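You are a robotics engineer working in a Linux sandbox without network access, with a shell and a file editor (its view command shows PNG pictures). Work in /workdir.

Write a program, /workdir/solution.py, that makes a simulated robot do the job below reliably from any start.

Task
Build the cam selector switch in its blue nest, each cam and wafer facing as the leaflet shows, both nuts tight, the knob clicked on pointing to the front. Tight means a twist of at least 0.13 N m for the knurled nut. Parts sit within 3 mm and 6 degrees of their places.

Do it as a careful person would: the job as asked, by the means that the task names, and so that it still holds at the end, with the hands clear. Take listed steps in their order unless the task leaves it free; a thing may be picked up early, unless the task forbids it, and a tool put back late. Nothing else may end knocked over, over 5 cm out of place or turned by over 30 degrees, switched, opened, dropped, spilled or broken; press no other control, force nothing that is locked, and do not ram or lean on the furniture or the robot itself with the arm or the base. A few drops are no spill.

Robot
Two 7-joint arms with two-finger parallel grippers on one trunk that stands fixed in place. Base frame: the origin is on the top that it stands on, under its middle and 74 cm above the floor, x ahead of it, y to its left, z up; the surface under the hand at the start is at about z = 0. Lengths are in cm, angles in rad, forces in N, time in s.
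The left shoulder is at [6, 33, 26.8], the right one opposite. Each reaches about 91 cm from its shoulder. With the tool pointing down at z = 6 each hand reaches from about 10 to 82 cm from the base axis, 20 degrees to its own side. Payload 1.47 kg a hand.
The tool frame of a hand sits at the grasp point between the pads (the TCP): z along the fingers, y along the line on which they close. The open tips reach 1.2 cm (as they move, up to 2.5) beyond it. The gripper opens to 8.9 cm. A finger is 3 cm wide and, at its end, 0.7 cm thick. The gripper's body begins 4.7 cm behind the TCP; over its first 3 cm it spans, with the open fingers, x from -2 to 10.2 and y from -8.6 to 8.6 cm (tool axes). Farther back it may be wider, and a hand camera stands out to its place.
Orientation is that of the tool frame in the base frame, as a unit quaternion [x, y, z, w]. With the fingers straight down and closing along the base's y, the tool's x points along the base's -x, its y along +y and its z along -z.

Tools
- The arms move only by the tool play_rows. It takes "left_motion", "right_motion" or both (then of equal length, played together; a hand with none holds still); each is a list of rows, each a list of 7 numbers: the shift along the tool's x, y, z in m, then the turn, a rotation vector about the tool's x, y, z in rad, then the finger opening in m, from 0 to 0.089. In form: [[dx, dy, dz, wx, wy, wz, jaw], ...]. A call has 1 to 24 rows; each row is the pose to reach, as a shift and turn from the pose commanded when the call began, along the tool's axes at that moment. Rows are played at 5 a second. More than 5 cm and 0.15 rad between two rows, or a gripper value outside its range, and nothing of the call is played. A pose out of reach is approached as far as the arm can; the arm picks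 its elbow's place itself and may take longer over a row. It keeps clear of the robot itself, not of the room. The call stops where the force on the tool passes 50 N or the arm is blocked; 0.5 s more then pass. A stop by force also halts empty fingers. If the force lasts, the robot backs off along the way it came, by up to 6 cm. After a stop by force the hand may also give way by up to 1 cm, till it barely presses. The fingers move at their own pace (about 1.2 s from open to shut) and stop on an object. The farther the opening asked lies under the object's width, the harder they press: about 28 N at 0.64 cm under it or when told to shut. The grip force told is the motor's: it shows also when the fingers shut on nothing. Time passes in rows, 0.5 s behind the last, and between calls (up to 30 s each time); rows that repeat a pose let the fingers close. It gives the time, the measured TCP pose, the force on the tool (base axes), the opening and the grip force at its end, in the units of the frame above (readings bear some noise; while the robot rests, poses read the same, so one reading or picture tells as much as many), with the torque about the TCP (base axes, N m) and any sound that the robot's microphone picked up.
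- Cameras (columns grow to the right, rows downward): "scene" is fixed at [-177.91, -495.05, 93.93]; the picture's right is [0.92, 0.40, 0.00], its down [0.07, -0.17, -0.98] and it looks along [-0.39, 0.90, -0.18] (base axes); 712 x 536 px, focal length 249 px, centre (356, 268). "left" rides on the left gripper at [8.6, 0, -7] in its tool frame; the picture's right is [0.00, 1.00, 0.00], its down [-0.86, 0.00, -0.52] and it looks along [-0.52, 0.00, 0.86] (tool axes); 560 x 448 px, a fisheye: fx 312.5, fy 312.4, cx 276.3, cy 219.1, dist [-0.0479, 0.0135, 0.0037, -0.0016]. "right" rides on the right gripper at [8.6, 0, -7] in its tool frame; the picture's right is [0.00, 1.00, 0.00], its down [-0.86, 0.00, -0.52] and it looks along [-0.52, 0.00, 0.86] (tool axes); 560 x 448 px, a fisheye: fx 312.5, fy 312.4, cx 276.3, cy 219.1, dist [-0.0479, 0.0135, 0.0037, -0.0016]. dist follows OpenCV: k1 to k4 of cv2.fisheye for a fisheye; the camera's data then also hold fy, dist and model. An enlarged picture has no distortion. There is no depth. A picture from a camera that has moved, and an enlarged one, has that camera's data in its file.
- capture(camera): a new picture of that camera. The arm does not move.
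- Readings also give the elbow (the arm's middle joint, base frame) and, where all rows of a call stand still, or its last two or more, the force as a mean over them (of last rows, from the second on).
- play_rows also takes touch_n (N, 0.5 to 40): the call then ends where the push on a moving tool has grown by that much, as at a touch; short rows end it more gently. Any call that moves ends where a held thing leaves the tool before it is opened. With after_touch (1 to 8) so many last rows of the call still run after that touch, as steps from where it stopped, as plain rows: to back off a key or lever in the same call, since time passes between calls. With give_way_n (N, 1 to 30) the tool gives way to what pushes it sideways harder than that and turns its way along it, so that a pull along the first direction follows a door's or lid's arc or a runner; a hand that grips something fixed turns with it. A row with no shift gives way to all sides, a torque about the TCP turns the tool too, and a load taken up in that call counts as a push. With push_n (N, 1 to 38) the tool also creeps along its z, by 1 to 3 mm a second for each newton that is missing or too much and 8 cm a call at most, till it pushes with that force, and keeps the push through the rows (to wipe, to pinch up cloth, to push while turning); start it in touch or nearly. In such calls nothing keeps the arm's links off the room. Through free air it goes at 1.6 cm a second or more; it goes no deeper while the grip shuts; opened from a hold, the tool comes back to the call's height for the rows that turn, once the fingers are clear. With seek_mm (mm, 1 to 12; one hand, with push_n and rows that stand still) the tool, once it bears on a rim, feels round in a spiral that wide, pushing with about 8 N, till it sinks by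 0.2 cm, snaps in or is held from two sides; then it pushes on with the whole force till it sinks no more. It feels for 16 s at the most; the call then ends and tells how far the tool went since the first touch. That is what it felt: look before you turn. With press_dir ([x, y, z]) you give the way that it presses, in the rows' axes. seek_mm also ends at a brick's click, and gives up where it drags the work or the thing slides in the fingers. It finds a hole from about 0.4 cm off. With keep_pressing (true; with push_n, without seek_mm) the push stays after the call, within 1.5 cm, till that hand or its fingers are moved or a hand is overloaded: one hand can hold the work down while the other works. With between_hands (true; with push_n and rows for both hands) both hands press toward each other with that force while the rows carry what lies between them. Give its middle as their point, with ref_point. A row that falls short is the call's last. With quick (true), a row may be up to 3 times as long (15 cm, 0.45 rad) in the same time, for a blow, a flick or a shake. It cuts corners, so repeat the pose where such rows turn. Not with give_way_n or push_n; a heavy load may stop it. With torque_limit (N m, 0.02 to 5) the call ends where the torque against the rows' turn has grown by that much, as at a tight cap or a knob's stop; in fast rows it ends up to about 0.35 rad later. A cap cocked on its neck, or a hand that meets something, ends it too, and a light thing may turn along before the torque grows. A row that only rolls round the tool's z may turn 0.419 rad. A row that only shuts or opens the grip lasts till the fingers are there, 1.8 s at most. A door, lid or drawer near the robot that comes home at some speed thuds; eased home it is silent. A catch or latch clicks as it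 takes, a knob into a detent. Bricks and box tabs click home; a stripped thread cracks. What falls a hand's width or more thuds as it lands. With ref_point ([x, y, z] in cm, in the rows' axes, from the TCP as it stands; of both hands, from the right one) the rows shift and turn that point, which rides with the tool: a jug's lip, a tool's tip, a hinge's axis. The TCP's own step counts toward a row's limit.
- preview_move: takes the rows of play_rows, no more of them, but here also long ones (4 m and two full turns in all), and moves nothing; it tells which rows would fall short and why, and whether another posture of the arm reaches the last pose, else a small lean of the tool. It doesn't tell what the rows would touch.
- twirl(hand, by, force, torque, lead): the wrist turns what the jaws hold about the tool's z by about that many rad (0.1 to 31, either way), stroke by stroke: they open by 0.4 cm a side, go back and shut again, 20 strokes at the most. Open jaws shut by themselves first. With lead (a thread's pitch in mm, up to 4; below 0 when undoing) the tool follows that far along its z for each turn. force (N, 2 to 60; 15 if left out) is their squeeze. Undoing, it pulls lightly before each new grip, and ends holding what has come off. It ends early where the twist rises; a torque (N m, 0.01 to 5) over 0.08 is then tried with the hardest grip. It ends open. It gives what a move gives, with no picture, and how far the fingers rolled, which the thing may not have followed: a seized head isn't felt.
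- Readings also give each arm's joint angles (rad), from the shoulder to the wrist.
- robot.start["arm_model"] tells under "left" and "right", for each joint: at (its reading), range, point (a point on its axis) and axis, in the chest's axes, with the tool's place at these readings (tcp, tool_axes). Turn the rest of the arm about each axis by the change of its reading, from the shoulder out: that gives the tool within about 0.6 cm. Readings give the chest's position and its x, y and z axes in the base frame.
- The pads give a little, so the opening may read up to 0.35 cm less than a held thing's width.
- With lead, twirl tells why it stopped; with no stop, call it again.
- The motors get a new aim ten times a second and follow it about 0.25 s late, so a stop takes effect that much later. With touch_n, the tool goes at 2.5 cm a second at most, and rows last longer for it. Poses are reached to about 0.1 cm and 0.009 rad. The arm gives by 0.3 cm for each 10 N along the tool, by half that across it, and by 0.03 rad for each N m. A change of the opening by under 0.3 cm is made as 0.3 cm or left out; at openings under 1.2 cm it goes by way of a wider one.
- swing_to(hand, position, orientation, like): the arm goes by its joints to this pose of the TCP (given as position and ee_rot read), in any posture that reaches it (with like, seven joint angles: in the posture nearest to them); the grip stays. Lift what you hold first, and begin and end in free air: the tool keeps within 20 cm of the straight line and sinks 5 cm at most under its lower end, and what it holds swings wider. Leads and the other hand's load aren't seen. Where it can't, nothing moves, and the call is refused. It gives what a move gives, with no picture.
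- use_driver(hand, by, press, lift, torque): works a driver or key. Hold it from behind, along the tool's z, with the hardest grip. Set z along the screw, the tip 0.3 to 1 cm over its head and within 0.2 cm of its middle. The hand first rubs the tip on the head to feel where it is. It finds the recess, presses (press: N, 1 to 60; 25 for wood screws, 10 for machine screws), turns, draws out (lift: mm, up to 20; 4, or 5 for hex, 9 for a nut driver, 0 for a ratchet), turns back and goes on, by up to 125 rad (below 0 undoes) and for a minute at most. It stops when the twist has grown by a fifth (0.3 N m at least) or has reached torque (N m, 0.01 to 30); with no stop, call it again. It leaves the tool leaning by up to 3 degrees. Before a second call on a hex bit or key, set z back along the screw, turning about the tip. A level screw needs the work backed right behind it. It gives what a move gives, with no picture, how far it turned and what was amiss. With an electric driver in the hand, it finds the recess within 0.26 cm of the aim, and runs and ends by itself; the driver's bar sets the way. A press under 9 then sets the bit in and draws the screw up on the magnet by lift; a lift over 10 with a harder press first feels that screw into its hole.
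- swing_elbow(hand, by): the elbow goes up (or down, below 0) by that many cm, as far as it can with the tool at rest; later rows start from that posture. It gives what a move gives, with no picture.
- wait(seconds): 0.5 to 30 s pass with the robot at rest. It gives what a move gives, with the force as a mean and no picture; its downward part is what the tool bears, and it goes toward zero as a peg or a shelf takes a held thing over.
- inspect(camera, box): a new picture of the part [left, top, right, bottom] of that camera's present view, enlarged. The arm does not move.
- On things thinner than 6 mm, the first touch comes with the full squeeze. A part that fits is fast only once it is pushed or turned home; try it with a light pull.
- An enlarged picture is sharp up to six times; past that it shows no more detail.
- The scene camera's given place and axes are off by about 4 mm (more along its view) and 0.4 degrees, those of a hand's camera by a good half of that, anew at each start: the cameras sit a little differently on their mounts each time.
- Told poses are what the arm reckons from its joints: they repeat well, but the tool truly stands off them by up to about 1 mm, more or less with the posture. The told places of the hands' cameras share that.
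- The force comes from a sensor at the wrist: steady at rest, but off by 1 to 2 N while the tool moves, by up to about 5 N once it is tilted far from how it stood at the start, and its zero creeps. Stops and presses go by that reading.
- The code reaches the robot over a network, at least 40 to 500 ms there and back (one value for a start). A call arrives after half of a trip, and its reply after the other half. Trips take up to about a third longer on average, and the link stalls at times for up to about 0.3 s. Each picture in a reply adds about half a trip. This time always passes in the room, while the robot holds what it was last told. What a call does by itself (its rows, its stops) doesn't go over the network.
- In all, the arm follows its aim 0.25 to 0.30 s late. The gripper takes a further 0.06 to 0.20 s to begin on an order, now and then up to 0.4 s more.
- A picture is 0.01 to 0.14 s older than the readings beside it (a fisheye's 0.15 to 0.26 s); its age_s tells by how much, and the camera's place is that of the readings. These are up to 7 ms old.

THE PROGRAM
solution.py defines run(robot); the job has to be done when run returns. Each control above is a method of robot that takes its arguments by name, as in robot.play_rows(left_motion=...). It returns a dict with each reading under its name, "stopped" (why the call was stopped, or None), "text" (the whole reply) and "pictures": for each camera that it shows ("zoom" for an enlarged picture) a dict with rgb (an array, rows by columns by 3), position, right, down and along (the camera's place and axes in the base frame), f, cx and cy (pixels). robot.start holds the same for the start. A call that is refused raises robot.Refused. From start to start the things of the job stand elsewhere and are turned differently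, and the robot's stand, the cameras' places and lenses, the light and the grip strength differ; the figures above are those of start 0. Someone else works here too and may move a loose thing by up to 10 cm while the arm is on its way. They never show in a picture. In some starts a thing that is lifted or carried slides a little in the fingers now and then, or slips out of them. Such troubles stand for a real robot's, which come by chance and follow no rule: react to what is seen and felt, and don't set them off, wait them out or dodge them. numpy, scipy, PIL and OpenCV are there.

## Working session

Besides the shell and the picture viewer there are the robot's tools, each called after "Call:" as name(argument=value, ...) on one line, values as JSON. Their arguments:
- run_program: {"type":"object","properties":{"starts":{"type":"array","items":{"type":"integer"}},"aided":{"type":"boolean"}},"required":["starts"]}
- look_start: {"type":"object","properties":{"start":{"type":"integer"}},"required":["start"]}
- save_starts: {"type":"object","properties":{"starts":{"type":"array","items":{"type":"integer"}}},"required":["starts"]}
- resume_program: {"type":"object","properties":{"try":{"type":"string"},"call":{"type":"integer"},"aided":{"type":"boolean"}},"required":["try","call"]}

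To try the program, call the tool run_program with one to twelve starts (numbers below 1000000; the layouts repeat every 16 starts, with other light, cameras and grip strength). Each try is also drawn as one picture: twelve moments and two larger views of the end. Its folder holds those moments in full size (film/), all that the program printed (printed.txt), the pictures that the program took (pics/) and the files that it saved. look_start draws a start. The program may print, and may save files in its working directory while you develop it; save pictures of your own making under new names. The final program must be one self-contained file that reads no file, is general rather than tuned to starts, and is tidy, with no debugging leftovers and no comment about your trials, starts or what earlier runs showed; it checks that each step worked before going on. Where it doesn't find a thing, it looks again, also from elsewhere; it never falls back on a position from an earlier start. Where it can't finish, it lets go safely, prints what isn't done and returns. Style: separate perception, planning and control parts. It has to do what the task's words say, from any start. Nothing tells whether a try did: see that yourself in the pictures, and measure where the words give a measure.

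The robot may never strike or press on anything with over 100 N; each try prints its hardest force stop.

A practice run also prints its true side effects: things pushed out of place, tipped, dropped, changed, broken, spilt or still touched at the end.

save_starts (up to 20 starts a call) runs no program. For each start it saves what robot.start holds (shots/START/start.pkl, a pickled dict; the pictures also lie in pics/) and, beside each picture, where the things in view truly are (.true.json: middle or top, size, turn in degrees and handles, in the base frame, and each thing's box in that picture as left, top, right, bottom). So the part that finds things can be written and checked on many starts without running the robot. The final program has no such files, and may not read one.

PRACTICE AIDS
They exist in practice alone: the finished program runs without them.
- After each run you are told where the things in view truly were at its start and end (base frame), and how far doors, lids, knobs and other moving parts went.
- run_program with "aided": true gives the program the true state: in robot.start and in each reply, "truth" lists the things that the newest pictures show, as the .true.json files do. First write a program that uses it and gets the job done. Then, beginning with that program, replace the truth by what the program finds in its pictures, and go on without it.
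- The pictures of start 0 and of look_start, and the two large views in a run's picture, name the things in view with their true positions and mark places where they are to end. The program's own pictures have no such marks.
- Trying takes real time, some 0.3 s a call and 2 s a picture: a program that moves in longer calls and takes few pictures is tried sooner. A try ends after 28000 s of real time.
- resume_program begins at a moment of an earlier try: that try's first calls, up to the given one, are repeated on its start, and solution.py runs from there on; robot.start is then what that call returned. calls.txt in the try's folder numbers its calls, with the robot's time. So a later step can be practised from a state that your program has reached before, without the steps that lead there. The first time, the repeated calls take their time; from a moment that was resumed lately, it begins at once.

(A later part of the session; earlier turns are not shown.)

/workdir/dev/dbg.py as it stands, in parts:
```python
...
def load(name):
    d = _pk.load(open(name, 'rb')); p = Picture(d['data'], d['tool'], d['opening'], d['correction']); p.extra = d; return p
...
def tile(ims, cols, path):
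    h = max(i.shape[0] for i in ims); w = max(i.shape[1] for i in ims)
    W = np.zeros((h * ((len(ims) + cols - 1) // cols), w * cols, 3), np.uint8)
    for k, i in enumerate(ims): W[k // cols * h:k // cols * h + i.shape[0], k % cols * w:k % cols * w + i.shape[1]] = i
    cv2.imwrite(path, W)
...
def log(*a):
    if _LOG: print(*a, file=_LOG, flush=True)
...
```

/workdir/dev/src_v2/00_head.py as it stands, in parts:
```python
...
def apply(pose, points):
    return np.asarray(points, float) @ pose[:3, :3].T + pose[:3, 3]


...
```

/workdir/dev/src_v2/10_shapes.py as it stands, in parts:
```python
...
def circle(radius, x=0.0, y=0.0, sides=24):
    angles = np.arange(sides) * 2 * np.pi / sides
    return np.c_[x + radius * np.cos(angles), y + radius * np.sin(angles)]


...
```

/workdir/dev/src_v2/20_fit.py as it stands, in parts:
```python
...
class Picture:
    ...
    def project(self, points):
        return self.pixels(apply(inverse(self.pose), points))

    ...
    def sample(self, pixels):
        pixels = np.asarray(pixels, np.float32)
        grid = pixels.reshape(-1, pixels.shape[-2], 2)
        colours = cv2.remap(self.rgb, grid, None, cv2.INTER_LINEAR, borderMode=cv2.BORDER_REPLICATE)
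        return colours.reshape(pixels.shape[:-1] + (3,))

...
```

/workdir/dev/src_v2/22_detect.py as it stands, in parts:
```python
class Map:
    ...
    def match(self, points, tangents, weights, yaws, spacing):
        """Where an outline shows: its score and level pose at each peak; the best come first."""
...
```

```bash
cd /workdir; cat dev/src/40_arm.py; cat dev/env.py dev/test_plan.py
```

```text
# ======================================================================================
# Control
# ======================================================================================


class Trouble(Exception):
    """A try at a step did not work; another one may."""


class Slip(Trouble):
    """A part got away from that arm."""

    def __init__(self, message, arm):
        super().__init__(message)
        self.arm = arm


class Lost(Exception):
    """The job cannot be finished."""


class Arm:
    """Moves one arm and takes its camera's pictures."""

    def __init__(self, robot, hand, kinematics, scene):
        self.robot, self.hand, self.side = robot, hand, 1 if hand == "left" else -1
        self.kinematics, self.scene, self.partner = kinematics, scene, None
        self.lens = robot.start["pictures"][hand]
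        self.correction = np.eye(4)        # the camera's true pose in its told one
        self.parked = self.heard_snap = False
        self.load = self.grasp = None      # the thing in the fingers, and how it was taken
        self.hold = None                   # the tool's pose in that thing's frame, as last measured
        self._read(robot.start)
        self.aim, self.jaw = self.tool, min(self.opening, WIDEST)

    @property
    def load_pose(self):
        return self.tool @ inverse(self.hold)

    def _read(self, reply):
        def own(name):
            return reply[f"{self.hand}_{name}"]

        self.tool = frame(own("position"), Rotation.from_quat(own("ee_rot")).as_matrix())
        self.joints, self.opening = np.array(own("joint angles")), own("finger_gap")
        self.force, self.moment = np.array(own("force")), np.array(own("moment"))
        self.stopped = reply.get("stopped")
        sounds = [line for line in reply.get("text", "").splitlines() if line.startswith("heard")]
        self.heard_snap |= any("snap" in line or "click" in line for line in sounds)
        self.reply, self.sounds = reply, sounds  # DBG

    def _arrive(self, reply, goal):
        """Keeps the commanded pose as the reference for the next rows, unless the tool ended somewhere else."""
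        self._read(reply)
        miss, give = untwist(inverse(goal) @ self.tool), 0.035 * np.linalg.norm(self.force)
        arrived = not self.stopped and np.linalg.norm(miss[:3]) < 0.6 + give and np.linalg.norm(miss[3:]) < 0.05
        log('    ', self.hand[0], 't %.1f' % self.reply['clock'], show(self.tool), 'miss', miss[:3], 'F', self.force, 'Mz', self.moment[2], 'gap', self.opening, self.stopped or ('' if arrived else 'NOT ARRIVED ' + self.reply['text'][:200].replace('\n', ' | ')), *self.sounds)  # DBG
        self.aim = goal if arrived else self.tool
        return arrived

    def _motion(self, rows):
        return {f"{self.hand}_motion": [[*map(float, np.r_[row[:3] / 100, row[3:]]), self.jaw / 100] for row in rows]}

    def _play(self, rows, **options):
        return self._arrive(self.robot.play_rows(**self._motion(rows), **options), self.aim @ twist(rows[-1]))

    # ---- straight moves

    def follow(self, goals, step=3.0, rest=0, **options):
        """Goes through the poses, so many cm a row, and rests so many rows; tells whether it got to the last."""
        poses = [self.aim, *goals]
        legs = np.array([untwist(inverse(a) @ b) for a, b in zip(poses, goals)])
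        lengths = np.maximum(np.linalg.norm(legs[:, :3], axis=1) / step, np.linalg.norm(legs[:, 3:], axis=1) / 0.13)
        marks = np.r_[0, np.cumsum(lengths + 1e-6)]
        places = np.interp(np.linspace(0, marks[-1], int(np.ceil(marks[-1])) + 1), marks, range(len(marks)))
        way = [poses[int(place)] @ twist(legs[int(place)] * (place % 1)) for place in places[1:-1]]
        way += [goals[-1]] * (1 + rest)
        return all(self._play([untwist(inverse(self.aim) @ pose) for pose in way[first:first + 24]], **options)
                   for first in range(0, len(way), 24))

    def move(self, goal, step=3.0, rest=0, **options):
        return self.follow([goal], step, rest, **options)

    def rise(self, height=TRANSIT):
        """Draws the hand back along its axis to that height."""
        if self.aim[2, 3] < height - 0.5:
            self.move(backed(self.aim, (height - self.aim[2, 3]) / max(-self.aim[2, 2], 0.5)))

    def roll(self, angle, sink=0.0, **options):
        """Turns about the tool's axis while going so far along it."""
        count = max(1, int(np.ceil(abs(angle) / 0.4)))
        self._play([np.array([0, 0, sink, 0, 0, angle]) * (k + 1) / count for k in range(count)], **options)

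    def roll_to(self, angle):
        """Turns till the last joint stands at that angle, counted about the tool's axis."""
        self.roll(angle - self.joints[6] * self.kinematics.senses[6])

    def set_jaw(self, opening):
        self.jaw = float(np.clip(opening, 0, WIDEST))
        self.move(self.aim, rest=1)

    def can_move(self, goals):
        """Whether straight moves through the goals stay in reach and clear of the robot itself."""
        rows = [untwist(inverse(self.aim) @ goal) for goal in goals]
        for before, row in zip(rows, rows[1:]):
            if np.linalg.norm(row[3:] - before[3:]) > np.pi:
                row[3:] -= 2 * np.pi * unit(row[3:])
        text = self.robot.preview_move(**self._motion(rows))["text"]
        if "every row is in reach" not in text: log('     preview', text[:300])  # DBG
        return "every row is in reach" in text

    # ---- swings

    def _swing(self, posture, goal):
        try:
            reply = self.robot.swing_to(hand=self.hand, position=goal[:3, 3].tolist(), like=posture.tolist(),
                                        orientation=Rotation.from_matrix(goal[:3, :3]).as_quat().tolist())
        except self.robot.Refused:
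            import sys; log('     swing refused', show(goal), self.joints, posture, str(sys.exc_info()[1])[:300])  # DBG
            return False
        log('     swing', posture, 'off', np.abs(posture - reply[self.hand + '_joint angles']).max().round(2))  # DBG
        return self._arrive(reply, goal)

    def _router(self):
        outline = Room(0, self.opening).corners
        if self.load:
            outline = np.r_[outline, apply(inverse(self.hold), self.load.shape.corners)]
        return Router(self.kinematics, outline, self.scene.things)

    def _swing_to(self, posture, goal):
        """Goes by clear swings to the tool pose, in that posture; tells whether it got there."""
        router = self._router()
        self.parked, self.stopped = False, None
        for _ in range(10):
            start = self.joints
            route = router.route(start, posture)
            if route is None or self.stopped:
                log('     no route', start, posture, self.stopped)  # DBG
                break
            last = len(route) == 1
            if not self._swing(route[0], goal if last else self.kinematics.tool_at(route[0])):
                router.refused.append((start, route[0]))
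            elif last:
                return True
        return False

    def travel(self, *goals):
        """Swings to the first pose, in a posture from which straight moves lead on through the others."""
        self.partner.park()
        self.rise()
        for _, posture in self.kinematics.site_postures(goals, self.joints):
            if self._swing_to(posture, goals[0]) and (len(goals) == 1 or self.can_move(goals[1:])):
                return True
            if self.stopped:
                break
        return False

    def carry(self, goal, onward):
        """Takes the load to a tool pose from which it can go on; low over the bench, where a fall does no harm."""
        for _, posture in self.kinematics.site_postures([goal, onward], self.joints)[:2]:
            for way in self._router().low_ways(self.joints, posture, self.aim, goal):
                if self.can_move(way + [onward]):
                    return self.follow(way, step=2.5)
        print('DBG high carry', self.load.name)
        return self.travel(raised(goal, max(2.0, TRANSIT - goal[2, 3])), goal, onward) and self.move(goal)

    def park(self):
        """Takes the arm out to its side."""
        if not self.parked:
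            self.rise()
            posture = self.kinematics.raised_posture(1.4 * self.side, reach=0.8)
            self.parked = self._swing_to(posture, self.kinematics.tool_at(posture))

    # ---- pictures

    def picture_from(self, data):
        return Picture(data, self.tool, self.opening, self.correction)

    def look(self):
        self.move(self.aim)
        return self.picture_from(self.robot.capture(camera=self.hand)["pictures"][self.hand])

    def zoom(self, points, border):
        """An enlarged picture of the square round these points."""
        local = apply(inverse(self.tool @ CAMERA_MOUNT @ self.correction), points)
        pixels = lens_pixels(self.lens, local)
        size = np.array(self.lens["rgb"].shape[1::-1])
        half = np.ptp(pixels, axis=0).max() / 2 + border * self.lens["f"] / np.linalg.norm(local.mean(0))
        half = np.clip(half, 45, size.min() / 2 - 1)
        middle = np.clip((pixels.min(0) + pixels.max(0)) / 2, half, size - 1 - half)
        corners = [int(round(v)) for v in (*(middle - half), *(middle + half))]
        return self.picture_from(self.robot.inspect(camera=self.hand, box=corners)["pictures"]["zoom"])


import glob, json
for _f in sorted(glob.glob('/workdir/dev/src/*.py')) + ['/workdir/dev/dbg.py']:
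    exec(compile(open(_f).read(), _f, 'exec'))
exec(open('/workdir/dev/env.py').read())
import time, sys
start=_pk.load(open('/workdir/shots/0/start.pkl','rb'))
class A: pass
arms=[]
for h in ('left','right'):
    a=A(); a.hand=h; a.kinematics=Kinematics(start,h); a.joints=np.array(start[h+'_joint angles']); a.parked=False; arms.append(a)
def scene(s):
    sc=Scene([a.kinematics.shoulder for a in arms]); sc.fixed=[]
    for n,k,p,f in _pk.load(open('/workdir/dev/scene%d.pkl'%s,'rb')):
        if k=='pillar' and abs(p[1,3])<1: n=k='pole'
        if k=='plate' and p[2,3]<0: p=level(*p[:2,3],0,yaw_of(p))
        (sc.fixed if f else sc.loose).append(Thing(n,k,p))
    for t in sc.loose:
        if tilt_of(t.pose)<0.06: t.pose=level(*t.pose[:2,3],t.pose[2,3]*(t.kind=='plate'),yaw_of(t.pose))
    return sc
if __name__=='__main__':
  for s in map(int,sys.argv[1:]):
    sc=scene(s); P=Planner(sc,arms); print('start',s)
    for step in STEPS:
        anchor=sc.built[0] if sc.built else sc.named('nest')[0]
        targets=[anchor.pose@step.seat@level(yaw=2*np.pi*k/step.turns) for k in range(step.turns)]
        part=sorted([t for t in sc.loose if t.name==step.name], key=lambda p: apart(p.pose,anchor.pose))[0]
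        nut=part.kind=='nut'
        t=time.time(); plan=P.transfer(part,targets,14,0.0 if nut else 0.25,nut); tag=''
        on=P.lying_on(part,targets[0])
        if on: print('   lying on', [t.name for t in on])
        if plan is None:
            plan=P.transfer(part,P.free_places(part,part.pose)); tag='RELOCATE'
        if plan:
            g=plan.grasp; lift=release_height(Room(g.width,g.release),plan.target@g.hold,sc.besides(part))
            if plan.cost>11 or tag or time.time()-t>6: print('  %-10s %s %s cost %.1f lean %.1f gcost %.1f yaw %.0f lift %.1f gap %.2f  %.1fs'%(step.name,tag,plan.arm.hand,plan.cost,g.lean,g.cost,np.degrees(yaw_of(g.hold@DOWN)),*lift,time.time()-t), part.pose[:2,3].round(1))
        else: print('  ',step.name,'NO PLAN',[t.name for t in P.in_the_way(part)], part.pose[:2,3].round(1), '%.1fs'%(time.time()-t))
        sc.loose.remove(part); part.pose=targets[0]; sc.built.append(part)
```

```bash
cd /workdir; grep -n -E "PICK|held|anchor|lift|TROUBLE|snap|seated" runs/026_start49/log.txt | tail -50; cat dev/sn.py
```

```text
400:  seated share 0.98 [-0.029  0.002 -0.021  0.001  0.007  0.002]
401:     snap s037_seat
402:PICK nut right [34.466 -25.756 -0.025 | yaw 0.00 tilt 0.00 0.00] hold [0.000 0.000 2.850 | yaw 180.00 tilt 0.00 0.00] lean 0.0 cost 1.9
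409:     snap s038_pick
416:  held share 0.96 change [-0.012  0.001 -0.032 -0.004  0.007  0.   ] dev [0.006 0.035 0.038 0.009 0.011 0.   ]
417:  anchor [30.504 -12.957 1.226 | yaw -89.77 tilt 0.03 -0.13] share 0.97 dev [0.005 0.032 0.036 0.003 0.001 0.002]
418:     snap s039_over
422:  lift 0.0 left 0.54 side [ 0.039 -0.035]
470:  seated share 1.00 [ 0.036 -0.103  0.107  0.003  0.002 -0.   ]
471:     snap s040_seat
472:PICK nut left [26.350 -35.066 0.005 | yaw 0.00 tilt 0.00 0.00] hold [0.248 0.430 3.098 | yaw 60.00 tilt 5.69 9.86] lean -0.2 cost 7.7
485:     snap s041_pick
492:  held share 1.00 change [-0.031 -0.048  0.018 -0.009  0.002 -0.   ] dev [0.008 0.022 0.041 0.011 0.012 0.   ]
497:PICK nut right [31.507 -37.566 0.058 | yaw 44.88 tilt 0.06 0.17] hold [0.000 0.000 2.850 | yaw 180.00 tilt 0.00 0.00] lean 0.0 cost 6.1
507:     snap s042_pick
514:  held share 0.95 change [-0.025 -0.008  0.016  0.002  0.006 -0.   ] dev [0.01  0.051 0.055 0.013 0.015 0.   ]
515:  anchor [30.467 -12.974 1.236 | yaw -91.82 tilt 0.16 -0.07] share 0.91 dev [0.007 0.009 0.023 0.003 0.002 0.002]
516:     snap s043_over
519:  lift 0.0 left 0.56 side [-0.009 -0.013]
563:  seated share 1.00 [ 0.071  0.022  0.11  -0.002  0.001 -0.   ]
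564:     snap s044_seat
565:PICK knob right [40.931 -53.667 0.058 | yaw -118.12 tilt 0.00 0.00] hold [0.000 0.000 3.035 | yaw -90.00 tilt 0.00 0.00] lean 0.0 cost 1.1
572:     snap s045_pick
579:  held share 0.92 change [ 0.011 -0.14  -0.11  -0.006 -0.008  0.01 ] dev [0.017 0.005 0.017 0.005 0.004 0.006]
580:  anchor [30.466 -12.985 1.231 | yaw -92.49 tilt 0.18 0.01] share 0.95 dev [0.013 0.01  0.016 0.004 0.005 0.003]
581:     snap s046_over
584:  lift 0.0 left 0.93 side [ 0.021 -0.002]
587:  held share 0.91 change [-0.009 -0.023 -0.014 -0.005  0.003  0.002] dev [0.016 0.005 0.017 0.005 0.004 0.006]
588:  anchor [30.465 -12.977 1.241 | yaw -92.50 tilt 0.22 0.03] share 0.95 dev [0.013 0.01  0.016 0.004 0.005 0.003]
589:     snap s047_over
592:  lift 0.0 left 0.93 side [-0.03  -0.016]
595:  held share 0.92 change [-0.009 -0.008 -0.009 -0.001  0.004  0.001] dev [0.016 0.005 0.017 0.005 0.004 0.006]
596:  anchor [30.473 -12.990 1.242 | yaw -92.49 tilt 0.23 0.05] share 0.95 dev [0.013 0.01  0.016 0.004 0.005 0.003]
597:     snap s048_over
600:  lift 0.0 left 0.93 side [-0.004 -0.035]
602:TROUBLE the knob did not go on
603:     r t 797.2 [34.720 -33.180 6.220 | yaw 131.69 tilt -0.72 0.07] miss [ 0.123 -0.054 -0.096] F [ 0.4 -0.1 -0.2] Mz -0.02 gap 0.0 stopped in row 11 (right hand): the held thing left the tool; the commanded pose is now the measured one
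604:TROUBLE the knob slipped out of the fingers
614:     snap s049_around
615:     snap s050_around
616:     snap s051_around
617:PICK knob left [31.885 -25.578 -0.048 | yaw -112.97 tilt 0.00 0.00] hold [0.000 0.000 3.035 | yaw 90.00 tilt 0.00 0.00] lean 0.0 cost 2.1
627:     snap s052_pick
634:  held share 0.92 change [-0.016  0.094 -0.081  0.003 -0.     0.004] dev [0.016 0.005 0.017 0.004 0.004 0.003]
635:  anchor [30.462 -12.999 1.282 | yaw -92.19 tilt 0.15 0.09] share 0.96 dev [0.013 0.01  0.016 0.004 0.004 0.003]
636:     snap s053_over
640:  lift 0.0 left 0.11 side [-0.018  0.009]
644:  seated share 0.97 [-0.005  0.004  0.121  0.001 -0.004 -0.   ]
645:     snap s054_seat
658:     l t 856.9 [30.490 -13.020 14.530 | yaw -2.41 tilt 0.11 -0.00] miss [ 0.032 -0.047 -1.06 ] F [-4.7  8.3 19.5] Mz 0.01 gap 0.0  heard: snap
import sys, glob, cv2, numpy as np
# usage: sn.py size cols files...
size, cols = int(sys.argv[1]), int(sys.argv[2]); ims = []
for f in sys.argv[3:]:
    im = cv2.imread(f); k = size / max(im.shape[:2]); im = cv2.resize(im, None, fx=k, fy=k, interpolation=cv2.INTER_AREA if k < 1 else cv2.INTER_CUBIC)
    cv2.putText(im, '/'.join(f.split('/')[-2:])[4:-4], (4, 14), 0, 0.45, (0, 0, 255), 1); ims.append(im)
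h = max(i.shape[0] for i in ims); w = max(i.shape[1] for i in ims)
W = np.zeros((h * ((len(ims) + cols - 1) // cols), w * cols, 3), np.uint8)
for k, i in enumerate(ims): W[k // cols * h:k // cols * h + i.shape[0], k % cols * w:k % cols * w + i.shape[1]] = i
cv2.imwrite('/tmp/a.png', W)
```

```bash
cd /workdir; grep -n -E "PICK|held|anchor|lift|TROUBLE|seated" runs/026_start58/log.txt | sed -n '/PICK nut/,$p' | cut -c1-220
```

```text
416:PICK nut left [35.827 5.595 0.057 | yaw 0.00 tilt 0.00 0.00] hold [0.000 0.000 2.850 | yaw 0.00 tilt 0.00 0.00] lean 0.0 cost 2.4
430:  held share 1.00 change [ 0.002 -0.002  0.009 -0.002  0.028 -0.   ] dev [0.01  0.051 0.053 0.012 0.014 0.   ]
431:  anchor [30.475 17.065 1.236 | yaw -90.37 tilt 0.11 -0.10] share 0.96 dev [0.009 0.014 0.033 0.004 0.004 0.002]
435:  lift 0.0 left 0.88 side [ 0.013 -0.027]
438:  held share 1.00 change [-0.032 -0.002  0.018 -0.002  0.013 -0.   ] dev [0.01  0.052 0.053 0.012 0.014 0.   ]
439:  anchor [30.470 17.042 1.231 | yaw -90.42 tilt 0.03 -0.04] share 0.96 dev [0.008 0.015 0.033 0.004 0.004 0.002]
443:  lift 0.0 left 0.55 side [-0.043  0.01 ]
489:  seated share 0.99 [-0.013 -0.217  0.057  0.002  0.001 -0.   ]
491:PICK nut left [40.576 9.289 0.050 | yaw 0.00 tilt 0.00 0.00] hold [0.000 0.000 2.850 | yaw 180.00 tilt 0.00 0.00] lean 0.0 cost 2.1
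505:  held share 1.00 change [ 0.012  0.017  0.021  0.009 -0.021 -0.   ] dev [0.007 0.037 0.039 0.009 0.011 0.   ]
506:  anchor [30.507 17.003 1.233 | yaw -92.48 tilt 0.06 -0.02] share 0.96 dev [0.005 0.029 0.031 0.003 0.001 0.001]
510:  lift 0.0 left 0.97 side [0.008 0.013]
513:  held share 1.00 change [ 0.036  0.004  0.023 -0.001 -0.027  0.   ] dev [0.007 0.039 0.038 0.009 0.011 0.   ]
514:  anchor [30.522 17.022 1.253 | yaw -92.45 tilt 0.02 -0.05] share 0.98 dev [0.005 0.031 0.032 0.003 0.002 0.001]
518:  lift 0.0 left 1.03 side [0.053 0.033]
521:  held share 1.00 change [ 0.03   0.001  0.03   0.001 -0.006  0.   ] dev [0.007 0.04  0.037 0.009 0.011 0.   ]
522:  anchor [30.533 16.968 1.270 | yaw -92.44 tilt 0.01 0.04] share 0.99 dev [0.006 0.032 0.032 0.003 0.003 0.001]
526:  lift 0.0 left 1.03 side [ 0.032 -0.024]
528:TROUBLE the nut did not go on
531:  held share 0.98 change [ 0.047  0.001  0.022 -0.002 -0.01  -0.   ] dev [0.03  0.027 0.038 0.01  0.01  0.   ]
536:PICK nut left [32.973 -1.485 0.161 | yaw -137.47 tilt -0.07 0.12] hold [0.000 0.000 2.850 | yaw 0.00 tilt 0.00 0.00] lean 0.0 cost 2.2
549:  held share 0.97 change [-0.018  0.005 -0.006 -0.    -0.005 -0.   ] dev [0.011 0.05  0.053 0.012 0.015 0.   ]
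550:  anchor [30.517 17.022 1.235 | yaw -92.40 tilt 0.05 -0.07] share 0.92 dev [0.007 0.009 0.023 0.002 0.002 0.002]
554:  lift 0.0 left 0.93 side [-0.016  0.017]
557:  held share 0.95 change [ 0.01   0.005 -0.009 -0.001 -0.003 -0.   ] dev [0.011 0.05  0.054 0.012 0.015 0.   ]
558:  anchor [30.507 16.963 1.214 | yaw -92.12 tilt 0.02 0.02] share 0.92 dev [0.007 0.009 0.024 0.003 0.002 0.002]
562:  lift 0.0 left 0.98 side [-0.002 -0.02 ]
565:  held share 0.96 change [-0.002  0.004 -0.001 -0.     0.    -0.   ] dev [0.011 0.05  0.054 0.013 0.015 0.   ]
566:  anchor [30.496 17.021 1.210 | yaw -92.18 tilt 0.00 -0.17] share 0.93 dev [0.007 0.009 0.022 0.002 0.002 0.002]
570:  lift 0.0 left 1.02 side [0.055 0.01 ]
572:TROUBLE the nut did not go on
575:  held share 0.98 change [-0.02  -0.005  0.016 -0.001  0.004 -0.   ] dev [0.006 0.036 0.038 0.009 0.011 0.   ]
580:PICK nut left [33.004 -1.427 0.046 | yaw -91.98 tilt 0.07 -0.35] hold [0.000 0.000 2.850 | yaw 0.00 tilt 0.00 0.00] lean 0.0 cost 1.8
593:  held share 0.95 change [-0.001  0.006  0.023 -0.    -0.006 -0.   ] dev [0.011 0.051 0.053 0.012 0.015 0.   ]
594:  anchor [30.506 16.955 1.206 | yaw -92.13 tilt 0.00 -0.01] share 0.92 dev [0.007 0.009 0.024 0.003 0.002 0.002]
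598:  lift 0.0 left 1.01 side [0.028 0.014]
601:  held share 0.93 change [-0.     0.005 -0.003 -0.    -0.001 -0.   ] dev [0.011 0.05  0.054 0.013 0.015 0.   ]
602:  anchor [30.508 16.957 1.200 | yaw -92.14 tilt -0.01 0.07] share 0.92 dev [0.007 0.009 0.023 0.003 0.002 0.002]
607:  lift 0.0 left 0.58 side [-0.089 -0.006]
651:  seated share 1.00 [-0.009  0.07   0.143 -0.002 -0.001  0.   ]
653:PICK knob left [29.101 -25.177 -0.045 | yaw -34.03 tilt 0.00 0.00] hold [0.000 0.000 3.035 | yaw 90.00 tilt 0.00 0.00] lean 0.0 cost 1.6
667:  held share 0.94 change [ 0.003  0.074 -0.097  0.004  0.    -0.001] dev [0.016 0.005 0.017 0.004 0.004 0.003]
668:  anchor [30.541 17.017 1.245 | yaw -92.52 tilt -0.12 0.08] share 0.97 dev [0.013 0.01  0.016 0.004 0.005 0.003]
673:  lift 0.0 left 0.10 side [0.007 0.019]
677:  seated share 0.94 [-0.004 -0.034  0.147 -0.006  0.006  0.008]
```

```bash
cd /workdir; python3 dev/sn.py 520 3 runs/026_start49/s046_over.jpg runs/026_start49/s053_over.jpg runs/026_start49/s045_pick.jpg $(grep -A0 -E "snap s.*over" runs/026_start58/log.txt | awk '{print "runs/026_start58/"$2".jpg"}' | sed -n '11p;13p;16p'); sed -n 575,590p runs/026_start49/log.txt | cut -c1-250; sed -n 502,512p runs/026_start58/log.txt | cut -c1-250
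```

```text
     r t 767.5 [41.120 -53.690 3.010 | yaw 151.76 tilt 0.00 0.00] miss [ 0.026 -0.036  0.047] F [ 0.1 -0.1 -0.2] Mz -0.01 gap 3.61 
     r t 769.1 [41.030 -53.690 6.050 | yaw 151.76 tilt 0.00 0.00] miss [-0.054  0.007  0.007] F [-0.1  0.  -0.8] Mz -0.02 gap 3.61 
     r t 774.1 [30.450 -12.950 15.940 | yaw 178.28 tilt 0.34 -0.35] miss [-0.078 -0.036 -0.016] F [ 0.1  0.  -1. ] Mz -0.01 gap 3.61 
     r t 775.1 [30.470 -12.990 15.940 | yaw 178.28 tilt 0.34 -0.35] miss [-0.057  0.003 -0.016] F [ 0.2  0.1 -0.6] Mz -0.01 gap 3.61 
  held share 0.92 change [ 0.011 -0.14  -0.11  -0.006 -0.008  0.01 ] dev [0.017 0.005 0.017 0.005 0.004 0.006]
  anchor [30.466 -12.985 1.231 | yaw -92.49 tilt 0.18 0.01] share 0.95 dev [0.013 0.01  0.016 0.004 0.005 0.003]
     snap s046_over
     r t 776.2 [30.650 -13.030 15.100 | yaw 177.36 tilt -0.24 -0.45] miss [-0.005  0.027 -0.071] F [ 0.  -0.4 -0.6] Mz -0.01 gap 3.61 
     r t 779.3 [30.650 -13.020 14.060 | yaw 177.36 tilt -0.13 -0.46] miss [-0.002  0.016 -0.131] F [-0.4 -0.2 -0.3] Mz -0.01 gap 3.61 stopped in row 12 (right hand): the force on the tool changed by as much as was asked; the commanded pose now lies o
  lift 0.0 left 0.93 side [ 0.021 -0.002]
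     r t 780.7 [30.680 -13.010 16.080 | yaw 177.36 tilt -0.24 -0.45] miss [ 0.03  -0.012 -0.05 ] F [-0.2  0.  -0.7] Mz -0.01 gap 3.61 
     r t 781.7 [30.680 -13.010 16.060 | yaw 176.79 tilt -0.24 -0.45] miss [ 0.03   0.005 -0.031] F [-0.2 -0.2 -0.8] Mz -0.01 gap 3.61 
  held share 0.91 change [-0.009 -0.023 -0.014 -0.005  0.003  0.002] dev [0.016 0.005 0.017 0.005 0.004 0.006]
  anchor [30.465 -12.977 1.241 | yaw -92.50 tilt 0.22 0.03] share 0.95 dev [0.013 0.01  0.016 0.004 0.005 0.003]
     snap s047_over
     r t 782.7 [30.730 -13.000 15.080 | yaw 176.79 tilt -0.24 -0.45] miss [ 0.061  0.004 -0.026] F [ 0.2 -0.2 -0.6] Mz -0.01 gap 3.61 
     l t 765.3 [40.650 9.340 5.940 | yaw -179.89 tilt 0.00 -0.23] miss [ 0.013 -0.031 -0.038] F [-0.2  0.   0.2] Mz -0.02 gap 1.95 
     l t 769.7 [30.420 13.780 14.010 | yaw 89.84 tilt -0.08 0.08] miss [-0.058  0.033  0.037] F [-0.2  0.1  0.1] Mz -0.01 gap 1.95 
     l t 770.9 [30.430 13.750 14.040 | yaw 89.84 tilt -0.24 0.08] miss [-0.028  0.023  0.007] F [ 0.2 -0.1  0.4] Mz -0.02 gap 1.95 
  held share 1.00 change [ 0.012  0.017  0.021  0.009 -0.021 -0.   ] dev [0.007 0.037 0.039 0.009 0.011 0.   ]
  anchor [30.507 17.003 1.233 | yaw -92.48 tilt 0.06 -0.02] share 0.96 dev [0.005 0.029 0.031 0.003 0.001 0.001]
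     snap s041_over
     l t 772.7 [30.350 13.640 13.070 | yaw 87.57 tilt 0.05 -1.38] miss [ 0.001  0.032 -0.041] F [-0.1  0.   0.4] Mz -0.02 gap 1.95 
     l t 775.4 [30.390 13.630 12.460 | yaw 87.57 tilt 0.05 -1.38] miss [-0.002 -0.008 -0.531] F [-0.5 -0.4  0.3] Mz -0.01 gap 1.95 stopped in row 9 (left hand): the force on the tool changed by as much as was asked; the commanded pose now lies on the
  lift 0.0 left 0.97 side [0.008 0.013]
     l t 777.0 [30.410 13.630 14.060 | yaw 87.57 tilt 0.05 -1.38] miss [-0.002 -0.02  -0.031] F [-0.2  0.   0.4] Mz -0.02 gap 1.95 
     l t 778.2 [30.420 13.640 14.060 | yaw 87.57 tilt -0.11 -1.38] miss [-0.001 -0.04  -0.031] F [-0.1  0.1  0.3] Mz -0.02 gap 1.95 [ WARN:0@0.028] global loadsave.cpp:275 findDecoder imread_('runs/026_start58/.jpg'): can't open/read file: check file path/integrity
Traceback (most recent call last):
  File "/workdir/dev/sn.py", line 5, in <module>
    im = cv2.imread(f); k = size / max(im.shape[:2]); im = cv2.resize(im, None, fx=k, fy=k, interpolation=cv2.INTER_AREA if k < 1 else cv2.INTER_CUBIC)
                                       ^^^^^^^^
AttributeError: 'NoneType' object has no attribute 'shape'
```

View /tmp/a.png

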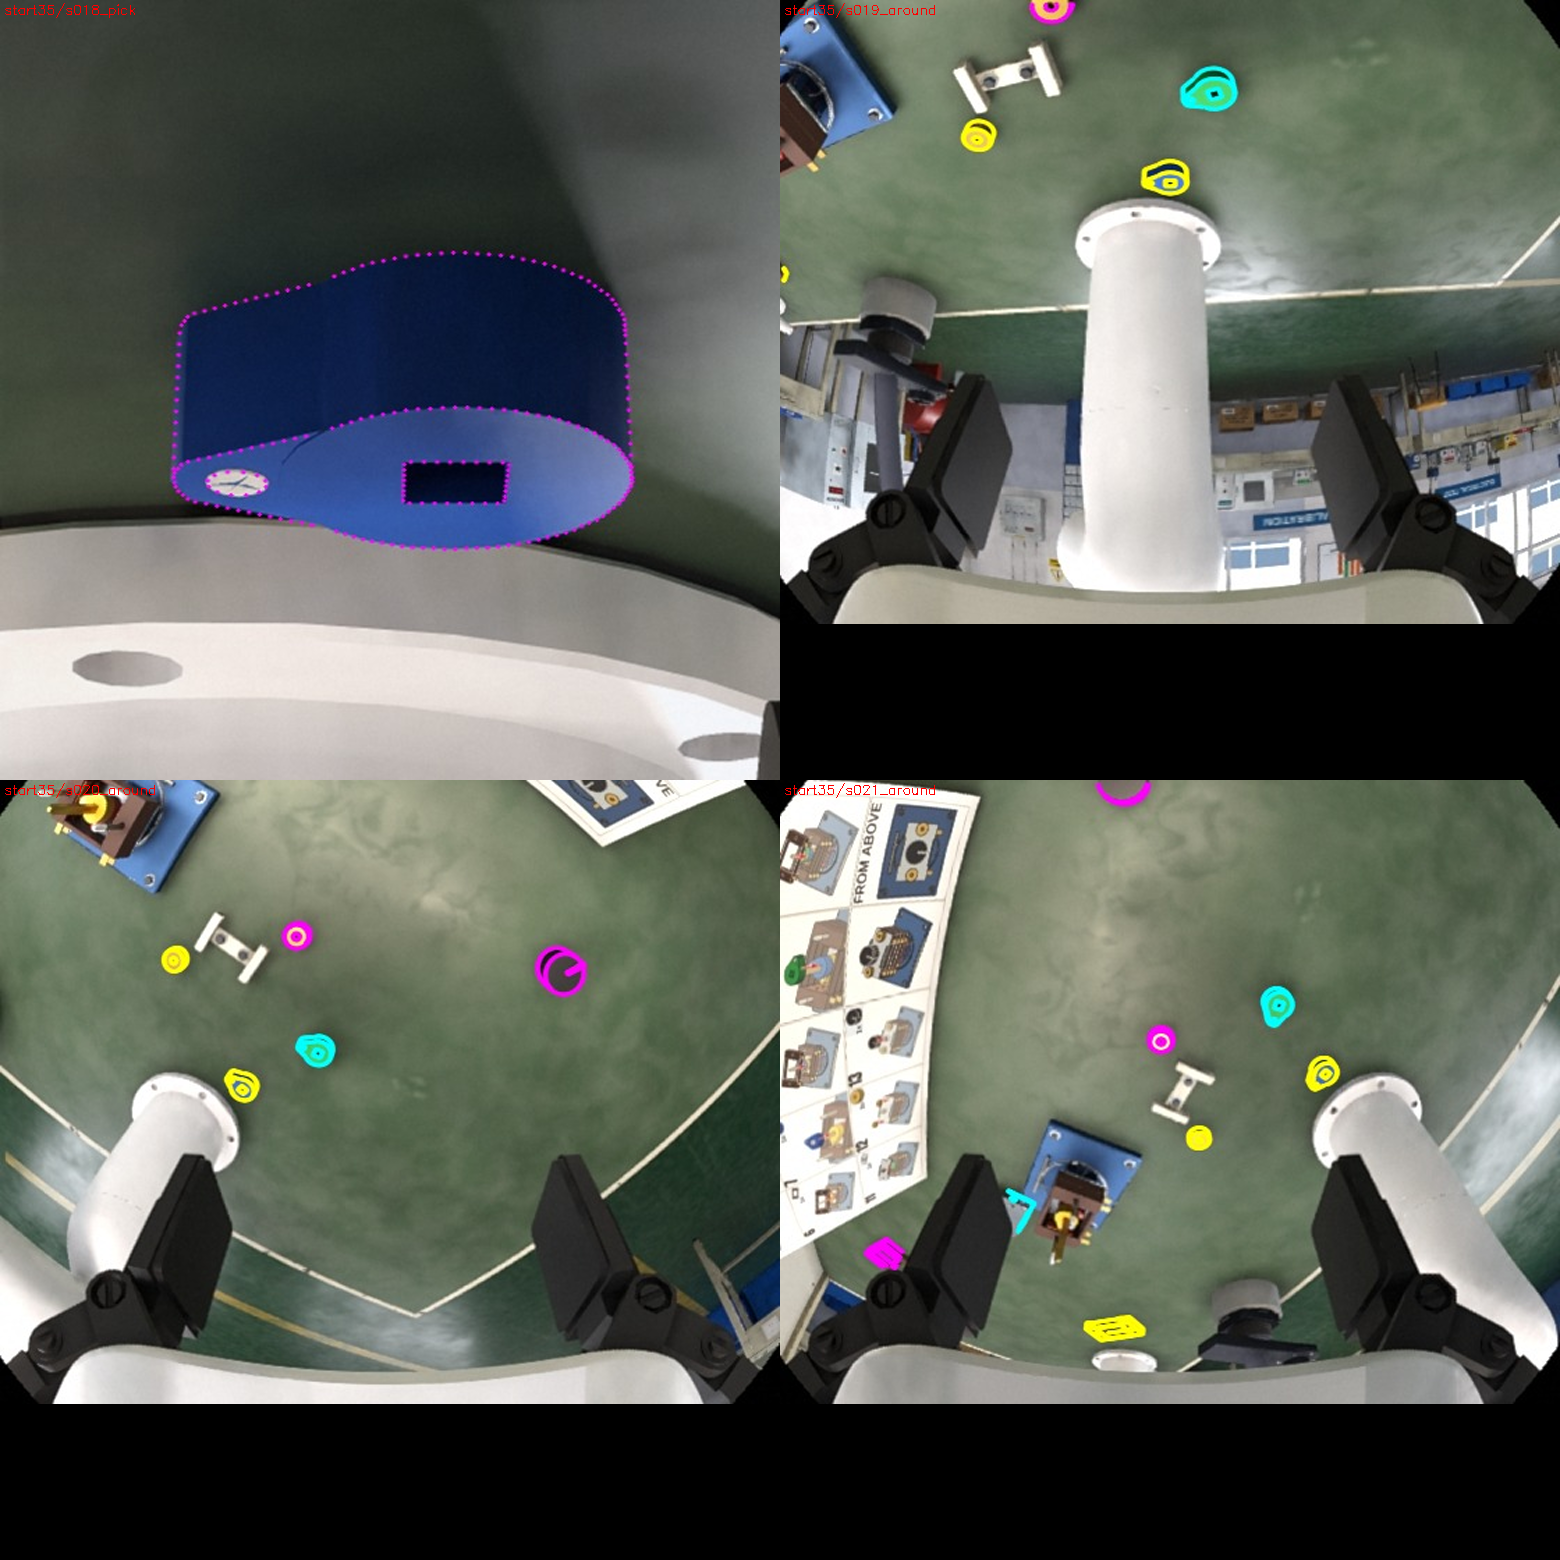

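```bash
cd /workdir; grep -E "snap s.*over" runs/026_start58/log.txt | tail -12 | tr -d '\n'; python3 dev/sn.py 520 3 runs/026_start49/s046_over.jpg runs/026_start49/s053_over.jpg runs/026_start49/s045_pick.jpg runs/026_start58/s041_over.jpg runs/026_start58/s043_over.jpg runs/026_start58/s046_over.jpg
```

```text
     snap s034_over     snap s037_over     snap s038_over     snap s041_over     snap s042_over     snap s043_over     snap s045_over     snap s046_over     snap s047_over     snap s049_over     snap s050_over     snap s053_over
```

View /tmp/a.png

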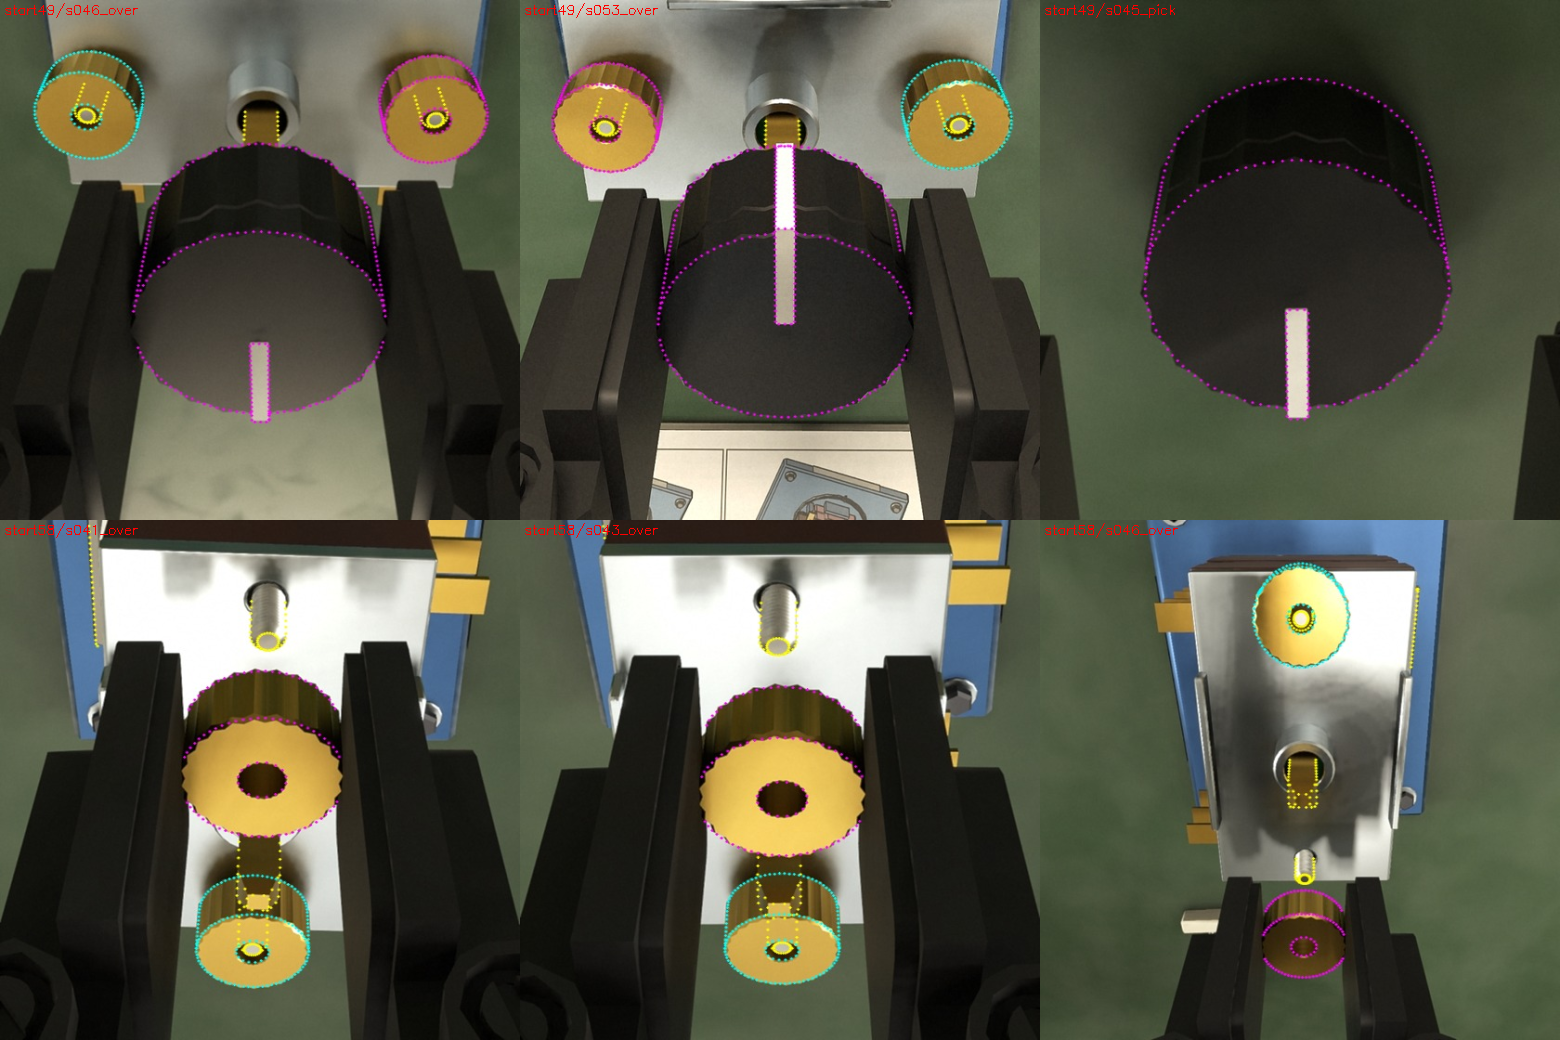

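```bash
cd /workdir; cat > /tmp/st.py <<'E'
import re,glob,numpy as np,collections
np.set_printoptions(precision=3,suppress=True,linewidth=160)
S=collections.defaultdict(list); Z=collections.defaultdict(list); C=collections.defaultdict(list)
for f in sorted(glob.glob('/workdir/runs/02[3-6]_start*/log.txt')):
    first=False
    for l in open(f):
        m=re.match(r'PICK (.*?) (left|right) \[.*?\] hold \[.*?yaw (\S+) tilt.*lean (\S+)',l)
        if m: kind=m[1].split()[-1]; yaw=np.radians(float(m[3])); lean=float(m[4]); first=True; ch=None; hand=m[2]
        m=re.match(r'  lying \[(\S+) (\S+) (\S+) ',l)
        if m: z=float(m[3])
        m=re.match(r'  held share (\S+) change \[(.*?)\]',l)
        if m and first:
            v=np.array(m[2].split(),float); first=False
            c,s=np.cos(yaw),np.sin(yaw); R=np.array([[c,s,0],[-s,c,0],[0,0,1]])
            ch=np.r_[R@v[:3],R@v[3:]]
            if abs(lean)<0.01 and np.abs(v[:3]).max()<0.25: S[kind].append(ch); Z[kind].append(z)
        m=re.match(r'  lift (\S+) left (\S+)',l)
        if m and ch is not None and kind in('nut','knob'):
            C[kind].append((float(m[2]),f[14:25],hand,round(z,2),ch)); ch=None
for k in S:
    a=np.array(S[k]); print(k,len(a),'mean',a.mean(0),'sd',a.std(0),'pick z %.3f sd %.3f'%(np.mean(Z[k]),np.std(Z[k])))
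for k in C:
    print(k)
    for c in C[k]:
        if k=='knob' or c[0]>0.75: print('  ',*c)
    print(len(C[k]), np.mean([c[0] for c in C[k] if c[0]<0.75]), np.std([c[0] for c in C[k] if c[0]<0.75]))
E
python3 /tmp/st.py
```

```text
wafer 29 mean [ 0.014  0.005 -0.008 -0.001 -0.002 -0.   ] sd [0.019 0.012 0.022 0.003 0.001 0.003] pick z -0.010 sd 0.023
cam 27 mean [ 0.024 -0.006 -0.025 -0.    -0.004 -0.001] sd [0.022 0.018 0.043 0.003 0.008 0.004] pick z 0.001 sd 0.024
plate 9 mean [-0.016  0.005  0.044 -0.001 -0.    -0.001] sd [0.048 0.014 0.026 0.002 0.004 0.002] pick z 0.347 sd 0.428
nut 24 mean [-0.008  0.007 -0.001 -0.001  0.008  0.   ] sd [0.028 0.014 0.042 0.004 0.017 0.   ] pick z 0.047 sd 0.017
knob 11 mean [ 0.09  -0.006 -0.084  0.    -0.004 -0.005] sd [0.025 0.016 0.02  0.004 0.002 0.027] pick z 0.045 sd 0.027
base 10 mean [-0.045  0.011  0.041 -0.001  0.002 -0.   ] sd [0.043 0.024 0.025 0.002 0.003 0.002] pick z 0.022 sd 0.023
nut
   0.88 026_start58 left 0.04 [ 0.002 -0.002  0.009 -0.002  0.028  0.   ]
   0.97 026_start58 left 0.05 [-0.012 -0.017  0.021 -0.009  0.021  0.   ]
   0.93 026_start58 left 0.05 [-0.018  0.005 -0.006  0.    -0.005  0.   ]
   1.01 026_start58 left 0.03 [-0.001  0.006  0.023  0.    -0.006  0.   ]
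24 0.5479999999999999 0.027676705006196088
knob
   0.93 026_start49 right 0.02 [ 0.14   0.011 -0.11   0.008 -0.006  0.01 ]
   0.11 026_start49 left 0.09 [ 0.094  0.016 -0.081  0.    -0.003  0.004]
   0.08 026_start51 right 0.06 [ 0.106 -0.001 -0.092  0.003 -0.004  0.004]
   0.09 026_start52 right 0.06 [ 0.124 -0.001 -0.084 -0.001 -0.002  0.007]
   0.13 026_start53 right 0.07 [ 0.08   0.007 -0.101  0.003 -0.005  0.014]
   0.06 026_start54 right 0.01 [ 0.084  0.012 -0.028  0.     0.001  0.005]
   0.11 026_start55 right 0.01 [ 0.056 -0.021 -0.104 -0.001 -0.002 -0.006]
   0.09 026_start56 right 0.08 [ 0.09   0.007 -0.087  0.001 -0.007  0.01 ]
   0.08 026_start57 right 0.01 [ 0.051 -0.029 -0.04  -0.002 -0.001  0.002]
   0.1 026_start58 left 0.04 [ 0.074 -0.003 -0.097  0.    -0.004 -0.001]
   0.1 026_start59 right 0.04 [ 0.082 -0.015 -0.061  0.    -0.006 -0.007]
   0.06 026_start60 right 0.02 [ 0.088 -0.035 -0.063 -0.007 -0.008 -0.088]
12 0.09181818181818181 0.020368505911280074
```

```bash
cd /workdir; ls dev; cat > /tmp/k.py <<'E'
exec(open('/workdir/dev/env.py').read())
ims=[]
for f in ('runs/026_start49/s046_over','runs/026_start49/s053_over'):
    p=load(f+'.pkl'); n,pose=p.extra['items'][0]
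    # top view rectified at top height
    g=np.stack(np.meshgrid(np.arange(-2.2,2.2,0.006),np.arange(-2.2,2.2,0.006)),-1)
    pts=apply(pose,np.c_[g.reshape(-1,2),np.full(g.size//2,2.0)])
    px=p.project(pts).reshape(g.shape)
    im=p.sample(px); im=(255*(im/255)**0.5).astype(np.uint8)[:,:,::-1].copy()
    for r in (1.7,1.8): cv2.circle(im,(int(2.2/0.006),)*2,int(r/0.006),(255,0,255),1)
    ims.append(im)
tile(ims,2,'/tmp/a.png')
E
python3 /tmp/k.py
```

```text
build.sh
data.py
dbg.py
dims.py
dims_parts.py
env.py
exp1.py
exp2.py
exp3.py
exp4.py
exp5.py
exp5b.py
kin0.py
lib0.py
mont.py
rect.py
scene0.pkl
scene1.pkl
scene10.pkl
scene11.pkl
scene12.pkl
scene13.pkl
scene14.pkl
scene15.pkl
scene2.pkl
scene3.pkl
scene4.pkl
scene5.pkl
scene6.pkl
scene7.pkl
scene8.pkl
scene9.pkl
sn.py
src
src_v1
src_v2
test_carry.py
test_detect.py
test_fit.py
test_plan.py
```

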